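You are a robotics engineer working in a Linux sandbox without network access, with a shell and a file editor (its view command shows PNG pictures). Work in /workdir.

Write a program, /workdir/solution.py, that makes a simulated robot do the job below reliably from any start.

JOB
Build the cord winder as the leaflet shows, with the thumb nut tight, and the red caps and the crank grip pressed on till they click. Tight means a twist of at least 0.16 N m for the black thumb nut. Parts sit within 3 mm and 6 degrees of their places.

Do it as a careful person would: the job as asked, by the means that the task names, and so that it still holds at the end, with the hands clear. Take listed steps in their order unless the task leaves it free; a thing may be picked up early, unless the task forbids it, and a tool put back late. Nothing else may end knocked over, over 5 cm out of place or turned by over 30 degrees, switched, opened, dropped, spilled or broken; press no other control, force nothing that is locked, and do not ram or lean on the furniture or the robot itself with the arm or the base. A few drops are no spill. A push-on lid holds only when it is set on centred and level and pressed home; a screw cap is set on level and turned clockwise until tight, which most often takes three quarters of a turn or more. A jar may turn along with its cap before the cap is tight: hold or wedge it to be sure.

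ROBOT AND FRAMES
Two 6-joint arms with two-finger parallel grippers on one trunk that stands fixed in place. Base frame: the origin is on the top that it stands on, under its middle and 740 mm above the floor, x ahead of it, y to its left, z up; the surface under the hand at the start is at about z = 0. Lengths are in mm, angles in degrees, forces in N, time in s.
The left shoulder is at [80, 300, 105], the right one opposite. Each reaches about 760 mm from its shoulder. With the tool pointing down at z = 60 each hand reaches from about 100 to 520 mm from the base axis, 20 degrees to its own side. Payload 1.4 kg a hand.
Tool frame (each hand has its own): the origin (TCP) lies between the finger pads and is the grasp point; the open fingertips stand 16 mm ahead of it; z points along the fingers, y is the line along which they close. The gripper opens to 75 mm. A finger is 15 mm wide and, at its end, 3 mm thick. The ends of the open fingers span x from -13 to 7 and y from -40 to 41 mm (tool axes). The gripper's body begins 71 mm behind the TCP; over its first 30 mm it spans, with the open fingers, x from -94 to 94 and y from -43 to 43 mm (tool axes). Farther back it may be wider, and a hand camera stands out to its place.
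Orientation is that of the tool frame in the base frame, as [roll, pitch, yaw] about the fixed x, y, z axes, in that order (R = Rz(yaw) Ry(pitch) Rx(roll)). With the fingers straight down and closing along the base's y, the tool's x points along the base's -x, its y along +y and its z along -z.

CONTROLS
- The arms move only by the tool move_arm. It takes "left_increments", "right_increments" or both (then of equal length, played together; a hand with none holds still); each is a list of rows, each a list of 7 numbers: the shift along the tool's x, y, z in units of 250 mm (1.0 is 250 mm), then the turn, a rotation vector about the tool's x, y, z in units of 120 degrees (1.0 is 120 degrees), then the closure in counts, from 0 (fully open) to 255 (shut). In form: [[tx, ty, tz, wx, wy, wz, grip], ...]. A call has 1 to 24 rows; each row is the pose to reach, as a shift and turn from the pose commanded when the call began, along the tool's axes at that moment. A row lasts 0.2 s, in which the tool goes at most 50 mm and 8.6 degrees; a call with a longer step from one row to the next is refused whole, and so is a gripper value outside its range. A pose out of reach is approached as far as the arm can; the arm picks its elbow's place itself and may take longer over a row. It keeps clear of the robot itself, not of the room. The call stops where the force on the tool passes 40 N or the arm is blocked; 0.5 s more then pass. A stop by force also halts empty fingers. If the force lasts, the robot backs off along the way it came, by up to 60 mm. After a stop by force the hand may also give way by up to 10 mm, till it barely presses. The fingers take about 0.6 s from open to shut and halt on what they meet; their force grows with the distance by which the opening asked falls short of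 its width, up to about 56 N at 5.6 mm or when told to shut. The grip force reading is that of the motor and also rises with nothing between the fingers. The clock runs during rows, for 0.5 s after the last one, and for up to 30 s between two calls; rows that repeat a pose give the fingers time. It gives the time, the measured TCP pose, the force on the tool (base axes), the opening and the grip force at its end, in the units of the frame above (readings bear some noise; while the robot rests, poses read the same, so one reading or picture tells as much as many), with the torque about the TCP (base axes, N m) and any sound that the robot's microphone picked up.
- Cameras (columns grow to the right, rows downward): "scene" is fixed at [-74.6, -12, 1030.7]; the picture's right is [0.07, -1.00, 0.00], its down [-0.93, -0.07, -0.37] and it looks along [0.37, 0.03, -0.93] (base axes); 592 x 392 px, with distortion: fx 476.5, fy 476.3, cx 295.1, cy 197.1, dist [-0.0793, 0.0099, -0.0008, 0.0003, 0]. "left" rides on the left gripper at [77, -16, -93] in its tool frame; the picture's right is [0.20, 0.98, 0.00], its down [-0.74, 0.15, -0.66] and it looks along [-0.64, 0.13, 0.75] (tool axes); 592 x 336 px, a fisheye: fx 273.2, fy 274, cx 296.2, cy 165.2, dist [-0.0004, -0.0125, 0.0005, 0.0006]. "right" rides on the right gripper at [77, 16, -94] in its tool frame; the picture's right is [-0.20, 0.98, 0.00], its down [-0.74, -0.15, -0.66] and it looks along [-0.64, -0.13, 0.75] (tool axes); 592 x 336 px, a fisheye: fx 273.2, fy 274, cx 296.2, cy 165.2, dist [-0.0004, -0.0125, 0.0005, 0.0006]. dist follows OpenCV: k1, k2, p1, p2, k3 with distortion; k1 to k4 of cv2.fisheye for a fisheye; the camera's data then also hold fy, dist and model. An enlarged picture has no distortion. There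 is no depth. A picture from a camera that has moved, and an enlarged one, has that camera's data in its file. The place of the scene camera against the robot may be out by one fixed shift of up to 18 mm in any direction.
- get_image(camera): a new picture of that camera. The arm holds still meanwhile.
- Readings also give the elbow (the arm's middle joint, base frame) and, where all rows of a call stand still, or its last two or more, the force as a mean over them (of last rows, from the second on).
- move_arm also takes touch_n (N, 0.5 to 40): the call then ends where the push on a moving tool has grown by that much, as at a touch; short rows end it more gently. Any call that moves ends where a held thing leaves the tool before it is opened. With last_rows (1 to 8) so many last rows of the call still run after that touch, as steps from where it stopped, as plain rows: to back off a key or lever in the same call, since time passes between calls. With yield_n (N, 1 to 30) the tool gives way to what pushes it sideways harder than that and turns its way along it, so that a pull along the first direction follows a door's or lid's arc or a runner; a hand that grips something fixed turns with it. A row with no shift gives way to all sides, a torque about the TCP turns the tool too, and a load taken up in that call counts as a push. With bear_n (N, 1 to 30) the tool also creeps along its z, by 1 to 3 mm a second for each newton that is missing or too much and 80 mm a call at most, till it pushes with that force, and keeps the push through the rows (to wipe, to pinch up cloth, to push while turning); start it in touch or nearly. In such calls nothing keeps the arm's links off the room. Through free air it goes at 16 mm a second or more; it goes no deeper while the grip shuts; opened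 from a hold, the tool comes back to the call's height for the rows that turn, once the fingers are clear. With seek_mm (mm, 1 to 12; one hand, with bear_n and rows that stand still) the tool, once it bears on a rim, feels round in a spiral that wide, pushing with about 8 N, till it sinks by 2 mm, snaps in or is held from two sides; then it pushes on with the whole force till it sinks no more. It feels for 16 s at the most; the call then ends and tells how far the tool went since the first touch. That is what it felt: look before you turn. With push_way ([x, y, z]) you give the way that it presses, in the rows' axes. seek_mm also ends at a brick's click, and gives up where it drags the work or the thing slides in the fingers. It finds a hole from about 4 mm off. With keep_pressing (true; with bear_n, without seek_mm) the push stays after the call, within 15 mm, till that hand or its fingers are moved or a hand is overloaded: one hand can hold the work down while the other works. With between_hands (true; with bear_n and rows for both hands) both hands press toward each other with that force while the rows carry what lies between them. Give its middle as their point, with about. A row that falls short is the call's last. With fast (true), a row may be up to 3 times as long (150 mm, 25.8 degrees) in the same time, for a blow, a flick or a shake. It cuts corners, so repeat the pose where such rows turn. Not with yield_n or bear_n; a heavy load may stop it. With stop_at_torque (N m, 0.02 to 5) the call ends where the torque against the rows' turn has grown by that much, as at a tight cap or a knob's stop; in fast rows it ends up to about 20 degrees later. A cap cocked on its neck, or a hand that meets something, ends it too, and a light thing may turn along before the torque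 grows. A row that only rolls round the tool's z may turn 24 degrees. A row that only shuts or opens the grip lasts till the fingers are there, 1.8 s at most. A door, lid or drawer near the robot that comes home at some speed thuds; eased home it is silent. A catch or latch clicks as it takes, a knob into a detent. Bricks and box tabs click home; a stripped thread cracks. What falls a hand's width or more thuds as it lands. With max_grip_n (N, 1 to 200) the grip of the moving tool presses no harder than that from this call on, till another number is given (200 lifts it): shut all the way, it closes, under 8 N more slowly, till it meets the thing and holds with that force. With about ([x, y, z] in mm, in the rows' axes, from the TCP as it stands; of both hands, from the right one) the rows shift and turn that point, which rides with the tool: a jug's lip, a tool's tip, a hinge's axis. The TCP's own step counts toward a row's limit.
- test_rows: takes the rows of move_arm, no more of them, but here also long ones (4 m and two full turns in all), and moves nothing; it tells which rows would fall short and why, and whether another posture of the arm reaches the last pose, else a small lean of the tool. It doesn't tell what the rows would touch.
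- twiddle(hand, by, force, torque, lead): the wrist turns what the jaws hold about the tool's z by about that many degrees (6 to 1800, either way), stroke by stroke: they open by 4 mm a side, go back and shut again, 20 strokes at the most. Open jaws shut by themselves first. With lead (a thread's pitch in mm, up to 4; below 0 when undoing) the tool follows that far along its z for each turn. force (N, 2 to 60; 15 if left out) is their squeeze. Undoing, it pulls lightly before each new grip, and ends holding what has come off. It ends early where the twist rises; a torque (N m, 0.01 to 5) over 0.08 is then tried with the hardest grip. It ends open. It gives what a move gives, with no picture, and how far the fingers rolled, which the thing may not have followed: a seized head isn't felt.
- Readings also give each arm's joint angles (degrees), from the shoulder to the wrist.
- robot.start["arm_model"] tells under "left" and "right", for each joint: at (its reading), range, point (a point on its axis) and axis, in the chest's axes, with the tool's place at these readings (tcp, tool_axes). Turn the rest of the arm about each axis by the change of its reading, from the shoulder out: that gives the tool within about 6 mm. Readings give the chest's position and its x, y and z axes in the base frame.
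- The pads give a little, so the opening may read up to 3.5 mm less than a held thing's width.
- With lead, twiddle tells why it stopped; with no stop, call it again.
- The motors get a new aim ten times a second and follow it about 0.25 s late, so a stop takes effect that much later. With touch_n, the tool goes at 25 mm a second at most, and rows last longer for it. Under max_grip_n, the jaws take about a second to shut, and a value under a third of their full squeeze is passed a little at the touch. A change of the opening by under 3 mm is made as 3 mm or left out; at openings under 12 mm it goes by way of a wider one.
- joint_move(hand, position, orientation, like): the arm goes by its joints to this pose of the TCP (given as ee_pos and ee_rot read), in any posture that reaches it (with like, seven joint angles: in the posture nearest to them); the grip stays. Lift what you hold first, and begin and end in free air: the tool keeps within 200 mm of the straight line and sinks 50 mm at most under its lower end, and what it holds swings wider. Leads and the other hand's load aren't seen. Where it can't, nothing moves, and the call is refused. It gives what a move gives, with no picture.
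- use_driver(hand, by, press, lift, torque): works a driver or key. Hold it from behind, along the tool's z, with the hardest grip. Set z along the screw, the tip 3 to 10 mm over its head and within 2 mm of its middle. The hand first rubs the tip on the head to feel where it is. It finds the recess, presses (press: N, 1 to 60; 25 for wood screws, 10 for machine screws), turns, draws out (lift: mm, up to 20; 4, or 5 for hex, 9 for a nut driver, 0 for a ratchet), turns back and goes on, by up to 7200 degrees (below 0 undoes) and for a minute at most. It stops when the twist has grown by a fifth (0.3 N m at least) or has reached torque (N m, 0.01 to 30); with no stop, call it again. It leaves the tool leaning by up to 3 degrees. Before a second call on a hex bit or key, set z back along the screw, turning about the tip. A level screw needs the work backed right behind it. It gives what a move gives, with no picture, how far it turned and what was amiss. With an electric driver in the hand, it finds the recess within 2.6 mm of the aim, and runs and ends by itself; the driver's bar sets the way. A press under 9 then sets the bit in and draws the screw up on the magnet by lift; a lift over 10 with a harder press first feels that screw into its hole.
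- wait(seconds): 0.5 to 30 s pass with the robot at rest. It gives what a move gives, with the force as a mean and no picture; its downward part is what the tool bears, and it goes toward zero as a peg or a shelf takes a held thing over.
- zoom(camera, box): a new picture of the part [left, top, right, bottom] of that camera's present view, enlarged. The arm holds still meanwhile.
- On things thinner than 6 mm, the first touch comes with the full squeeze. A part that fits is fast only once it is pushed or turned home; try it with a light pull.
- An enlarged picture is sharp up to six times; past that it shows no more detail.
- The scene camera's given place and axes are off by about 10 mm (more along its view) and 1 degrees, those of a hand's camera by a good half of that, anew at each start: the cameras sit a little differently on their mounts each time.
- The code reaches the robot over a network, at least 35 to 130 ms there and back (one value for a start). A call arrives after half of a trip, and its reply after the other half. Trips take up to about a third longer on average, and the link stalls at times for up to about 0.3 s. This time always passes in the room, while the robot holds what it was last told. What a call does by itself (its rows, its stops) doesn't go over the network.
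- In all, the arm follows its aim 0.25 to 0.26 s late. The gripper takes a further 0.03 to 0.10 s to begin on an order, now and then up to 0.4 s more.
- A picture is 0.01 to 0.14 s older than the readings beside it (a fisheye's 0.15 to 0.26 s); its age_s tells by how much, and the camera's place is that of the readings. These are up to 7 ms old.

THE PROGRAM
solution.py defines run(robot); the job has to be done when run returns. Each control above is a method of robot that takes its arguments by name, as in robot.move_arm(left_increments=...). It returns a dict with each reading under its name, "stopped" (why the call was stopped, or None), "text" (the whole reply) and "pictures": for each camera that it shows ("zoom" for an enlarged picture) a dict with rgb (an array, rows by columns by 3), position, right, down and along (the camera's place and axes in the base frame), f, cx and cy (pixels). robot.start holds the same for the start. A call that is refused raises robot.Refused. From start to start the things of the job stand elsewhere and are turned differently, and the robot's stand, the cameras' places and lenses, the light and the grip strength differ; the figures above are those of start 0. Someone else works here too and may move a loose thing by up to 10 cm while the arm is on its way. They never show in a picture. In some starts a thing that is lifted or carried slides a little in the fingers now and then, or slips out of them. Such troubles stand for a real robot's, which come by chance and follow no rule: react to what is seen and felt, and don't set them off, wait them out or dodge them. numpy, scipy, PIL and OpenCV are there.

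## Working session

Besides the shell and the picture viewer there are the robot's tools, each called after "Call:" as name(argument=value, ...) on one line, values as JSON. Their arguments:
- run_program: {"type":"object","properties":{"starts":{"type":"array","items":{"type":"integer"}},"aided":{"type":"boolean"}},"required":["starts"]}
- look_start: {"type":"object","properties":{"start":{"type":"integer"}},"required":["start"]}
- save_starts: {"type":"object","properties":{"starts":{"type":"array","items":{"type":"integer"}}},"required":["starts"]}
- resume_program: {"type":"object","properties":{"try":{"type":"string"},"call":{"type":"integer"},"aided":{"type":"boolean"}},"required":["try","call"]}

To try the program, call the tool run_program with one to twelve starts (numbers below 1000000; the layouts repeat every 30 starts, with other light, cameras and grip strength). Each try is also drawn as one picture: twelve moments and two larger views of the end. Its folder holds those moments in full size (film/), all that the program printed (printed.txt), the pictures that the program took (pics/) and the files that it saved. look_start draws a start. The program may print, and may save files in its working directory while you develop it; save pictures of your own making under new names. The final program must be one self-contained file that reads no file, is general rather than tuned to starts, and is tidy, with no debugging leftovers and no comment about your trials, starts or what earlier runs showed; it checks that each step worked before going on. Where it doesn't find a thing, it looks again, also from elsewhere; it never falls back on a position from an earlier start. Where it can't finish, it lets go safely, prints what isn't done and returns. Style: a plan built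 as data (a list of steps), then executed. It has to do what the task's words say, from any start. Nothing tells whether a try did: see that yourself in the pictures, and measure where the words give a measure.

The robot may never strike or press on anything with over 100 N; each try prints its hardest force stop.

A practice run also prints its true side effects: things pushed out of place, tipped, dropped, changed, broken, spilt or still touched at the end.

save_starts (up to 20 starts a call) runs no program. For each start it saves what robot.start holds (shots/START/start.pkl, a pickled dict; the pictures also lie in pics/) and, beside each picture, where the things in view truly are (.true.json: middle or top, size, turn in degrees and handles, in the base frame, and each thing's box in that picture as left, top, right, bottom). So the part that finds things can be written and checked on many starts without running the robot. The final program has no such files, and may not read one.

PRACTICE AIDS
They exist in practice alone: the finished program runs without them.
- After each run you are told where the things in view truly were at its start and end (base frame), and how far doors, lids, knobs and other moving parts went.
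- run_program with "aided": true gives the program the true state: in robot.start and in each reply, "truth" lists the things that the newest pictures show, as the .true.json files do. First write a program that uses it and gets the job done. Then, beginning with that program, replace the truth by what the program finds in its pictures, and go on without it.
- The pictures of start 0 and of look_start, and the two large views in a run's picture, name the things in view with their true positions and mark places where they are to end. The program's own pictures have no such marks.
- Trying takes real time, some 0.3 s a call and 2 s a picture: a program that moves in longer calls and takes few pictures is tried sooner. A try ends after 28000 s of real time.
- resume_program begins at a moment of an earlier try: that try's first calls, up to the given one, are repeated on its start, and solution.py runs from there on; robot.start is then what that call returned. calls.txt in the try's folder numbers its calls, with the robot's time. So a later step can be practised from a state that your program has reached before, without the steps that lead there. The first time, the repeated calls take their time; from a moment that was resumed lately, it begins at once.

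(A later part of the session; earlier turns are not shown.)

Call:
run_program(starts=[140,141,142,143,144,145,146,147,148])

```text
start 140: the program ran to its end; ended at 929 s after 594 calls; force stops 0; side effects: none; picture: runs/051_start140/film.png
truly, at the start (base frame, mm): orange disc middle [254.0, 189.0, 16.0], turned -111.0 degrees; yellow disc middle [228.0, -338.0, 14.0], turned -65.0 degrees; white ring middle [540.0, -10.0, 5.0], turned -98.0 degrees; white ring middle [447.0, 22.0, 5.0], turned -85.0 degrees; blue peg middle [404.0, 295.0, 31.0], turned -83.0 degrees; blue peg middle [387.0, 193.0, 31.0], turned -93.0 degrees; blue peg middle [435.0, 125.0, 31.0], turned -91.0 degrees; blue peg middle [461.0, 191.0, 31.0], turned -124.0 degrees; blue peg middle [546.0, 94.0, 31.0], turned -88.0 degrees; blue peg middle [502.0, 148.0, 31.0], turned -115.0 degrees; grey roller middle [538.0, -195.0, 15.0], turned -72.0 degrees; grey roller middle [458.0, -274.0, 15.0], turned -59.0 degrees; black thumb nut middle [451.0, -85.0, 9.0], turned -68.0 degrees; green crank grip middle [507.0, -91.0, 20.0], turned -114.0 degrees; red cap middle [508.0, -134.0, 8.0], turned -114.0 degrees; red cap middle [401.0, -400.0, 8.0], turned -110.0 degrees
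truly, at the end (base frame, mm): orange disc middle [332.0, -5.0, 46.0], turned 91.0 degrees; yellow disc middle [333.0, -5.0, 102.0], turned -90.0 degrees; white ring middle [333.0, -5.0, 121.0], turned 138.0 degrees; white ring middle [333.0, -5.0, 25.0], turned -132.0 degrees; blue peg middle [288.0, -31.0, 69.0], turned 151.0 degrees; blue peg middle [287.0, 21.0, 69.0], turned 105.0 degrees; blue peg middle [332.0, 47.0, 69.0], turned 134.0 degrees; blue peg middle [333.0, -57.0, 69.0], turned 61.0 degrees; blue peg middle [377.0, 22.0, 69.0], turned 146.0 degrees; blue peg middle [378.0, -30.0, 69.0], turned 123.0 degrees; grey roller middle [312.0, -145.0, 61.0], turned -72.0 degrees; grey roller middle [354.0, -145.0, 61.0], turned -35.0 degrees; black thumb nut middle [333.0, -5.0, 136.0], turned -86.0 degrees; green crank grip middle [273.0, -4.0, 116.0], turned 117.0 degrees; red cap middle [312.0, -145.0, 85.0], turned -163.0 degrees; red cap middle [354.0, -145.0, 85.0], turned -68.0 degrees
The cord winder is built.

start 141: the program ran to its end; ended at 935 s after 598 calls; force stops 0; side effects: none; picture: runs/051_start141/film.png
truly, at the start (base frame, mm): orange disc middle [314.0, 194.0, 16.0], turned -117.0 degrees; yellow disc middle [315.0, -316.0, 14.0], turned -79.0 degrees; white ring middle [445.0, 32.0, 5.0], turned -112.0 degrees; white ring middle [503.0, -81.0, 5.0], turned -84.0 degrees; blue peg middle [321.0, 323.0, 31.0], turned -89.0 degrees; blue peg middle [463.0, 208.0, 31.0], turned -89.0 degrees; blue peg middle [450.0, 165.0, 31.0], turned -78.0 degrees; blue peg middle [488.0, 278.0, 31.0], turned -97.0 degrees; blue peg middle [452.0, 121.0, 31.0], turned -57.0 degrees; blue peg middle [504.0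, 64.0, 31.0], turned -79.0 degrees; grey roller middle [444.0, -240.0, 15.0], turned -106.0 degrees; grey roller middle [462.0, -334.0, 15.0], turned -116.0 degrees; black thumb nut middle [443.0, -74.0, 9.0], turned -121.0 degrees; green crank grip middle [466.0, -143.0, 20.0], turned -99.0 degrees; red cap middle [502.0, -253.0, 8.0], turned -97.0 degrees; red cap middle [514.0, -311.0, 8.0], turned -80.0 degrees
truly, at the end (base frame, mm): orange disc middle [333.0, -5.0, 46.0], turned 152.0 degrees; yellow disc middle [333.0, -5.0, 102.0], turned -89.0 degrees; white ring middle [333.0, -5.0, 25.0], turned -128.0 degrees; white ring middle [333.0, -5.0, 121.0], turned -153.0 degrees; blue peg middle [335.0, -57.0, 69.0], turned -157.0 degrees; blue peg middle [379.0, -29.0, 69.0], turned 153.0 degrees; blue peg middle [289.0, -32.0, 69.0], turned 170.0 degrees; blue peg middle [288.0, 20.0, 69.0], turned 162.0 degrees; blue peg middle [378.0, 23.0, 69.0], turned -115.0 degrees; blue peg middle [332.0, 47.0, 69.0], turned -142.0 degrees; grey roller middle [354.0, -145.0, 61.0], turned -88.0 degrees; grey roller middle [312.0, -145.0, 61.0], turned -99.0 degrees; black thumb nut middle [333.0, -5.0, 136.0], turned -91.0 degrees; green crank grip middle [273.0, -5.0, 116.0], turned -148.0 degrees; red cap middle [354.0, -145.0, 85.0], turned -75.0 degrees; red cap middle [312.0, -145.0, 85.0], turned -46.0 degrees
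The cord winder is built.

start 142: the program ran to its end; ended at 890 s after 572 calls; force stops 0; side effects: none; picture: runs/051_start142/film.png
truly, at the start (base frame, mm): orange disc middle [305.0, 242.0, 16.0], turned -125.0 degrees; yellow disc middle [275.0, -341.0, 14.0], turned -79.0 degrees; white ring middle [439.0, 55.0, 5.0], turned -99.0 degrees; white ring middle [446.0, -34.0, 5.0], turned -121.0 degrees; blue peg middle [564.0, 183.0, 31.0], turned -104.0 degrees; blue peg middle [468.0, 224.0, 31.0], turned -83.0 degrees; blue peg middle [401.0, 111.0, 31.0], turned -99.0 degrees; blue peg middle [589.0, 234.0, 31.0], turned -68.0 degrees; blue peg middle [445.0, 132.0, 31.0], turned -101.0 degrees; blue peg middle [501.0, 187.0, 31.0], turned -94.0 degrees; grey roller middle [421.0, -227.0, 15.0], turned -69.0 degrees; grey roller middle [405.0, -286.0, 15.0], turned -80.0 degrees; black thumb nut middle [452.0, -106.0, 9.0], turned -114.0 degrees; green crank grip middle [506.0, -131.0, 20.0], turned -74.0 degrees; red cap middle [472.0, -316.0, 8.0], turned -116.0 degrees; red cap middle [530.0, -338.0, 8.0], turned -61.0 degrees
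truly, at the end (base frame, mm): orange disc middle [333.0, -5.0, 46.0], turned 151.0 degrees; yellow disc middle [333.0, -5.0, 102.0], turned -90.0 degrees; white ring middle [333.0, -4.0, 25.0], turned -117.0 degrees; white ring middle [333.0, -5.0, 121.0], turned -168.0 degrees; blue peg middle [377.0, 22.0, 69.0], turned -174.0 degrees; blue peg middle [288.0, -32.0, 69.0], turned 166.0 degrees; blue peg middle [334.0, -57.0, 69.0], turned -135.0 degrees; blue peg middle [332.0, 47.0, 69.0], turned -152.0 degrees; blue peg middle [378.0, -30.0, 69.0], turned 152.0 degrees; blue peg middle [287.0, 20.0, 69.0], turned 170.0 degrees; grey roller middle [312.0, -145.0, 61.0], turned -68.0 degrees; grey roller middle [354.0, -145.0, 61.0], turned -48.0 degrees; black thumb nut middle [333.0, -5.0, 136.0], turned -122.0 degrees; green crank grip middle [273.0, -6.0, 116.0], turned -121.0 degrees; red cap middle [354.0, -145.0, 85.0], turned -84.0 degrees; red cap middle [312.0, -145.0, 85.0], turned -23.0 degrees
The cord winder is built.

start 143: the program ran to its end; ended at 929 s after 611 calls; force stops 0; side effects: none; picture: runs/051_start143/film.png
truly, at the start (base frame, mm): orange disc middle [248.0, 216.0, 16.0], turned -80.0 degrees; yellow disc middle [259.0, -281.0, 14.0], turned -112.0 degrees; white ring middle [497.0, 60.0, 5.0], turned -70.0 degrees; white ring middle [448.0, -16.0, 5.0], turned -70.0 degrees; blue peg middle [398.0, 214.0, 31.0], turned -127.0 degrees; blue peg middle [369.0, 111.0, 31.0], turned -70.0 degrees; blue peg middle [419.0, 157.0, 31.0], turned -80.0 degrees; blue peg middle [495.0, 295.0, 31.0], turned -109.0 degrees; blue peg middle [452.0, 258.0, 31.0], turned -100.0 degrees; blue peg middle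 [497.0, 194.0, 31.0], turned -126.0 degrees; grey roller middle [428.0, -234.0, 15.0], turned -71.0 degrees; grey roller middle [429.0, -362.0, 15.0], turned -86.0 degrees; black thumb nut middle [442.0, -112.0, 9.0], turned -65.0 degrees; green crank grip middle [446.0, -167.0, 20.0], turned -97.0 degrees; red cap middle [496.0, -274.0, 8.0], turned -111.0 degrees; red cap middle [413.0, -315.0, 8.0], turned -105.0 degrees
truly, at the end (base frame, mm): orange disc middle [334.0, -5.0, 46.0], turned -90.0 degrees; yellow disc middle [334.0, -5.0, 102.0], turned -90.0 degrees; white ring middle [333.0, -5.0, 121.0], turned -91.0 degrees; white ring middle [333.0, -5.0, 25.0], turned -77.0 degrees; blue peg middle [334.0, -57.0, 69.0], turned -174.0 degrees; blue peg middle [379.0, -31.0, 69.0], turned -35.0 degrees; blue peg middle [379.0, 21.0, 69.0], turned -126.0 degrees; blue peg middle [334.0, 47.0, 69.0], turned -130.0 degrees; blue peg middle [289.0, -31.0, 69.0], turned -135.0 degrees; blue peg middle [289.0, 21.0, 69.0], turned 153.0 degrees; grey roller middle [312.0, -145.0, 61.0], turned -69.0 degrees; grey roller middle [354.0, -145.0, 61.0], turned -50.0 degrees; black thumb nut middle [333.0, -5.0, 136.0], turned -59.0 degrees; green crank grip middle [274.0, -5.0, 116.0], turned -65.0 degrees; red cap middle [312.0, -145.0, 85.0], turned -81.0 degrees; red cap middle [354.0, -145.0, 85.0], turned -74.0 degrees
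red cap 2: the red cap isn't where it was
The cord winder is built.

start 144: the program ran to its end; ended at 911 s after 598 calls; force stops 0; side effects: none; picture: runs/051_start144/film.png
truly, at the start (base frame, mm): orange disc middle [288.0, 180.0, 16.0], turned -79.0 degrees; yellow disc middle [235.0, -304.0, 14.0], turned -92.0 degrees; white ring middle [460.0, 66.0, 5.0], turned -96.0 degrees; white ring middle [444.0, -15.0, 5.0], turned -59.0 degrees; blue peg middle [389.0, 299.0, 31.0], turned -58.0 degrees; blue peg middle [437.0, 166.0, 31.0], turned -75.0 degrees; blue peg middle [509.0, 58.0, 31.0], turned -71.0 degrees; blue peg middle [457.0, 237.0, 31.0], turned -86.0 degrees; blue peg middle [405.0, 243.0, 31.0], turned -102.0 degrees; blue peg middle [502.0, 117.0, 31.0], turned -99.0 degrees; grey roller middle [371.0, -289.0, 15.0], turned -83.0 degrees; grey roller middle [374.0, -372.0, 15.0], turned -120.0 degrees; black thumb nut middle [447.0, -90.0, 9.0], turned -81.0 degrees; green crank grip middle [364.0, -240.0, 20.0], turned -109.0 degrees; red cap middle [516.0, -166.0, 8.0], turned -105.0 degrees; red cap middle [521.0, -237.0, 8.0], turned -102.0 degrees
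truly, at the end (base frame, mm): orange disc middle [333.0, -5.0, 46.0], turned -149.0 degrees; yellow disc middle [333.0, -5.0, 102.0], turned -90.0 degrees; white ring middle [333.0, -5.0, 121.0], turned -176.0 degrees; white ring middle [333.0, -5.0, 25.0], turned -53.0 degrees; blue peg middle [333.0, -57.0, 69.0], turned -126.0 degrees; blue peg middle [378.0, -30.0, 69.0], turned 172.0 degrees; blue peg middle [332.0, 47.0, 69.0], turned 165.0 degrees; blue peg middle [288.0, 21.0, 69.0], turned 178.0 degrees; blue peg middle [288.0, -31.0, 69.0], turned 146.0 degrees; blue peg middle [378.0, 22.0, 69.0], turned -151.0 degrees; grey roller middle [354.0, -145.0, 61.0], turned -58.0 degrees; grey roller middle [312.0, -145.0, 61.0], turned -94.0 degrees; black thumb nut middle [333.0, -5.0, 136.0], turned -102.0 degrees; green crank grip middle [273.0, -4.0, 116.0], turned -139.0 degrees; red cap middle [312.0, -145.0, 85.0], turned -101.0 degrees; red cap middle [354.0, -145.0, 85.0], turned -81.0 degrees
The cord winder is built.

start 145: the program ran to its end; ended at 899 s after 563 calls; force stops 0; side effects: none; picture: runs/051_start145/film.png
truly, at the start (base frame, mm): orange disc middle [257.0, 206.0, 16.0], turned -104.0 degrees; yellow disc middle [276.0, -279.0, 14.0], turned -103.0 degrees; white ring middle [449.0, 32.0, 5.0], turned -106.0 degrees; white ring middle [453.0, -32.0, 5.0], turned -114.0 degrees; blue peg middle [397.0, 285.0, 31.0], turned -80.0 degrees; blue peg middle [449.0, 191.0, 31.0], turned -103.0 degrees; blue peg middle [445.0, 140.0, 31.0], turned -115.0 degrees; blue peg middle [453.0, 237.0, 31.0], turned -114.0 degrees; blue peg middle [456.0, 100.0, 31.0], turned -79.0 degrees; blue peg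 middle [403.0, 128.0, 31.0], turned -67.0 degrees; grey roller middle [405.0, -242.0, 15.0], turned -95.0 degrees; grey roller middle [419.0, -352.0, 15.0], turned -108.0 degrees; black thumb nut middle [469.0, -104.0, 9.0], turned -56.0 degrees; green crank grip middle [465.0, -222.0, 20.0], turned -84.0 degrees; red cap middle [524.0, -257.0, 8.0], turned -126.0 degrees; red cap middle [435.0, -297.0, 8.0], turned -99.0 degrees
truly, at the end (base frame, mm): orange disc middle [334.0, -5.0, 46.0], turned -91.0 degrees; yellow disc middle [333.0, -5.0, 102.0], turned -91.0 degrees; white ring middle [333.0, -5.0, 25.0], turned -108.0 degrees; white ring middle [334.0, -5.0, 121.0], turned -100.0 degrees; blue peg middle [378.0, -32.0, 69.0], turned -85.0 degrees; blue peg middle [288.0, -31.0, 69.0], turned -121.0 degrees; blue peg middle [334.0, 47.0, 69.0], turned -137.0 degrees; blue peg middle [379.0, 20.0, 69.0], turned -178.0 degrees; blue peg middle [289.0, 21.0, 69.0], turned -83.0 degrees; blue peg middle [333.0, -57.0, 69.0], turned -92.0 degrees; grey roller middle [354.0, -145.0, 61.0], turned -76.0 degrees; grey roller middle [312.0, -145.0, 61.0], turned -88.0 degrees; black thumb nut middle [333.0, -5.0, 136.0], turned -54.0 degrees; green crank grip middle [273.0, -4.0, 116.0], turned -40.0 degrees; red cap middle [312.0, -145.0, 85.0], turned -99.0 degrees; red cap middle [354.0, -145.0, 85.0], turned -71.0 degrees
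The cord winder is built.

start 146: the program ran to its end; ended at 985 s after 632 calls; force stops 0; side effects: none; picture: runs/051_start146/film.png
truly, at the start (base frame, mm): orange disc middle [312.0, 231.0, 16.0], turned -58.0 degrees; yellow disc middle [275.0, -316.0, 14.0], turned -64.0 degrees; white ring middle [433.0, 47.0, 5.0], turned -85.0 degrees; white ring middle [450.0, -26.0, 5.0], turned -98.0 degrees; blue peg middle [467.0, 255.0, 31.0], turned -105.0 degrees; blue peg middle [457.0, 172.0, 31.0], turned -79.0 degrees; blue peg middle [504.0, 39.0, 31.0], turned -88.0 degrees; blue peg middle [445.0, 324.0, 31.0], turned -94.0 degrees; blue peg middle [467.0, 92.0, 31.0], turned -111.0 degrees; blue peg middle [505.0, 145.0, 31.0], turned -90.0 degrees; grey roller middle [442.0, -219.0, 15.0], turned -128.0 degrees; grey roller middle [446.0, -284.0, 15.0], turned -74.0 degrees; black thumb nut middle [446.0, -116.0, 9.0], turned -90.0 degrees; green crank grip middle [498.0, -102.0, 20.0], turned -110.0 degrees; red cap middle [508.0, -219.0, 8.0], turned -56.0 degrees; red cap middle [470.0, -361.0, 8.0], turned -104.0 degrees
truly, at the end (base frame, mm): orange disc middle [333.0, -4.0, 46.0], turned -149.0 degrees; yellow disc middle [333.0, -5.0, 102.0], turned -90.0 degrees; white ring middle [333.0, -5.0, 25.0], turned -100.0 degrees; white ring middle [333.0, -5.0, 121.0], turned -148.0 degrees; blue peg middle [289.0, -32.0, 69.0], turned 131.0 degrees; blue peg middle [378.0, -29.0, 69.0], turned 171.0 degrees; blue peg middle [332.0, 47.0, 69.0], turned -145.0 degrees; blue peg middle [334.0, -57.0, 69.0], turned -162.0 degrees; blue peg middle [287.0, 21.0, 69.0], turned 164.0 degrees; blue peg middle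 [377.0, 22.0, 69.0], turned -154.0 degrees; grey roller middle [312.0, -145.0, 61.0], turned -118.0 degrees; grey roller middle [354.0, -145.0, 61.0], turned -49.0 degrees; black thumb nut middle [333.0, -5.0, 136.0], turned -99.0 degrees; green crank grip middle [273.0, -5.0, 116.0], turned -172.0 degrees; red cap middle [312.0, -145.0, 85.0], turned -37.0 degrees; red cap middle [354.0, -145.0, 85.0], turned -71.0 degrees
grey roller 2: the grey roller isn't where it was
The cord winder is built.

start 147: the program ran to its end; ended at 916 s after 580 calls; force stops 0; side effects: none; picture: runs/051_start147/film.png
truly, at the start (base frame, mm): orange disc middle [186.0, 183.0, 16.0], turned -85.0 degrees; yellow disc middle [282.0, -325.0, 14.0], turned -58.0 degrees; white ring middle [503.0, 5.0, 5.0], turned -90.0 degrees; white ring middle [437.0, 4.0, 5.0], turned -68.0 degrees; blue peg middle [398.0, 197.0, 31.0], turned -87.0 degrees; blue peg middle [328.0, 250.0, 31.0], turned -75.0 degrees; blue peg middle [417.0, 101.0, 31.0], turned -67.0 degrees; blue peg middle [487.0, 295.0, 31.0], turned -95.0 degrees; blue peg middle [480.0, 256.0, 31.0], turned -78.0 degrees; blue peg middle [500.0, 170.0, 31.0], turned -111.0 degrees; grey roller middle [444.0, -211.0, 15.0], turned -92.0 degrees; grey roller middle [426.0, -294.0, 15.0], turned -89.0 degrees; black thumb nut middle [488.0, -85.0, 9.0], turned -95.0 degrees; green crank grip middle [437.0, -91.0, 20.0], turned -127.0 degrees; red cap middle [488.0, -220.0, 8.0], turned -92.0 degrees; red cap middle [415.0, -416.0, 8.0], turned -93.0 degrees
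truly, at the end (base frame, mm): orange disc middle [333.0, -5.0, 46.0], turned -148.0 degrees; yellow disc middle [333.0, -5.0, 102.0], turned -89.0 degrees; white ring middle [333.0, -5.0, 121.0], turned -156.0 degrees; white ring middle [333.0, -5.0, 25.0], turned -131.0 degrees; blue peg middle [289.0, -32.0, 69.0], turned -100.0 degrees; blue peg middle [334.0, -57.0, 69.0], turned -108.0 degrees; blue peg middle [379.0, -29.0, 69.0], turned -155.0 degrees; blue peg middle [377.0, 23.0, 69.0], turned -168.0 degrees; blue peg middle [287.0, 20.0, 69.0], turned -93.0 degrees; blue peg middle [331.0, 47.0, 69.0], turned 112.0 degrees; grey roller middle [312.0, -145.0, 61.0], turned -94.0 degrees; grey roller middle [354.0, -145.0, 61.0], turned -63.0 degrees; black thumb nut middle [333.0, -5.0, 136.0], turned -103.0 degrees; green crank grip middle [273.0, -5.0, 116.0], turned 146.0 degrees; red cap middle [312.0, -145.0, 85.0], turned -72.0 degrees; red cap middle [354.0, -145.0, 85.0], turned -48.0 degrees
The cord winder is built.

start 148: the program ran to its end; ended at 879 s after 575 calls; force stops 0; side effects: none; picture: runs/051_start148/film.png
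truly, at the start (base frame, mm): orange disc middle [226.0, 197.0, 16.0], turned -58.0 degrees; yellow disc middle [214.0, -306.0, 14.0], turned -85.0 degrees; white ring middle [526.0, 29.0, 5.0], turned -100.0 degrees; white ring middle [436.0, 3.0, 5.0], turned -102.0 degrees; blue peg middle [368.0, 175.0, 31.0], turned -72.0 degrees; blue peg middle [365.0, 117.0, 31.0], turned -104.0 degrees; blue peg middle [518.0, 85.0, 31.0], turned -54.0 degrees; blue peg middle [424.0, 203.0, 31.0], turned -52.0 degrees; blue peg middle [421.0, 155.0, 31.0], turned -103.0 degrees; blue peg middle [467.0, 175.0, 31.0], turned -112.0 degrees; grey roller middle [426.0, -237.0, 15.0], turned -99.0 degrees; grey roller middle [406.0, -357.0, 15.0], turned -111.0 degrees; black thumb nut middle [508.0, -32.0, 9.0], turned -91.0 degrees; green crank grip middle [469.0, -181.0, 20.0], turned -89.0 degrees; red cap middle [440.0, -143.0, 8.0], turned -68.0 degrees; red cap middle [375.0, -291.0, 8.0], turned -123.0 degrees
truly, at the end (base frame, mm): orange disc middle [333.0, -5.0, 46.0], turned -149.0 degrees; yellow disc middle [333.0, -5.0, 102.0], turned -90.0 degrees; white ring middle [333.0, -5.0, 121.0], turned -180.0 degrees; white ring middle [333.0, -5.0, 25.0], turned -118.0 degrees; blue peg middle [333.0, -57.0, 69.0], turned -119.0 degrees; blue peg middle [288.0, -31.0, 69.0], turned 164.0 degrees; blue peg middle [332.0, 47.0, 69.0], turned -122.0 degrees; blue peg middle [378.0, -30.0, 69.0], turned -161.0 degrees; blue peg middle [287.0, 21.0, 69.0], turned 172.0 degrees; blue peg middle [377.0, 22.0, 69.0], turned -169.0 degrees; grey roller middle [312.0, -145.0, 61.0], turned -95.0 degrees; grey roller middle [354.0, -145.0, 61.0], turned -73.0 degrees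; black thumb nut middle [333.0, -5.0, 136.0], turned -73.0 degrees; green crank grip middle [273.0, -4.0, 116.0], turned -122.0 degrees; red cap middle [312.0, -145.0, 85.0], turned -68.0 degrees; red cap middle [354.0, -145.0, 85.0], turned -96.0 degrees
The cord winder is built.
```

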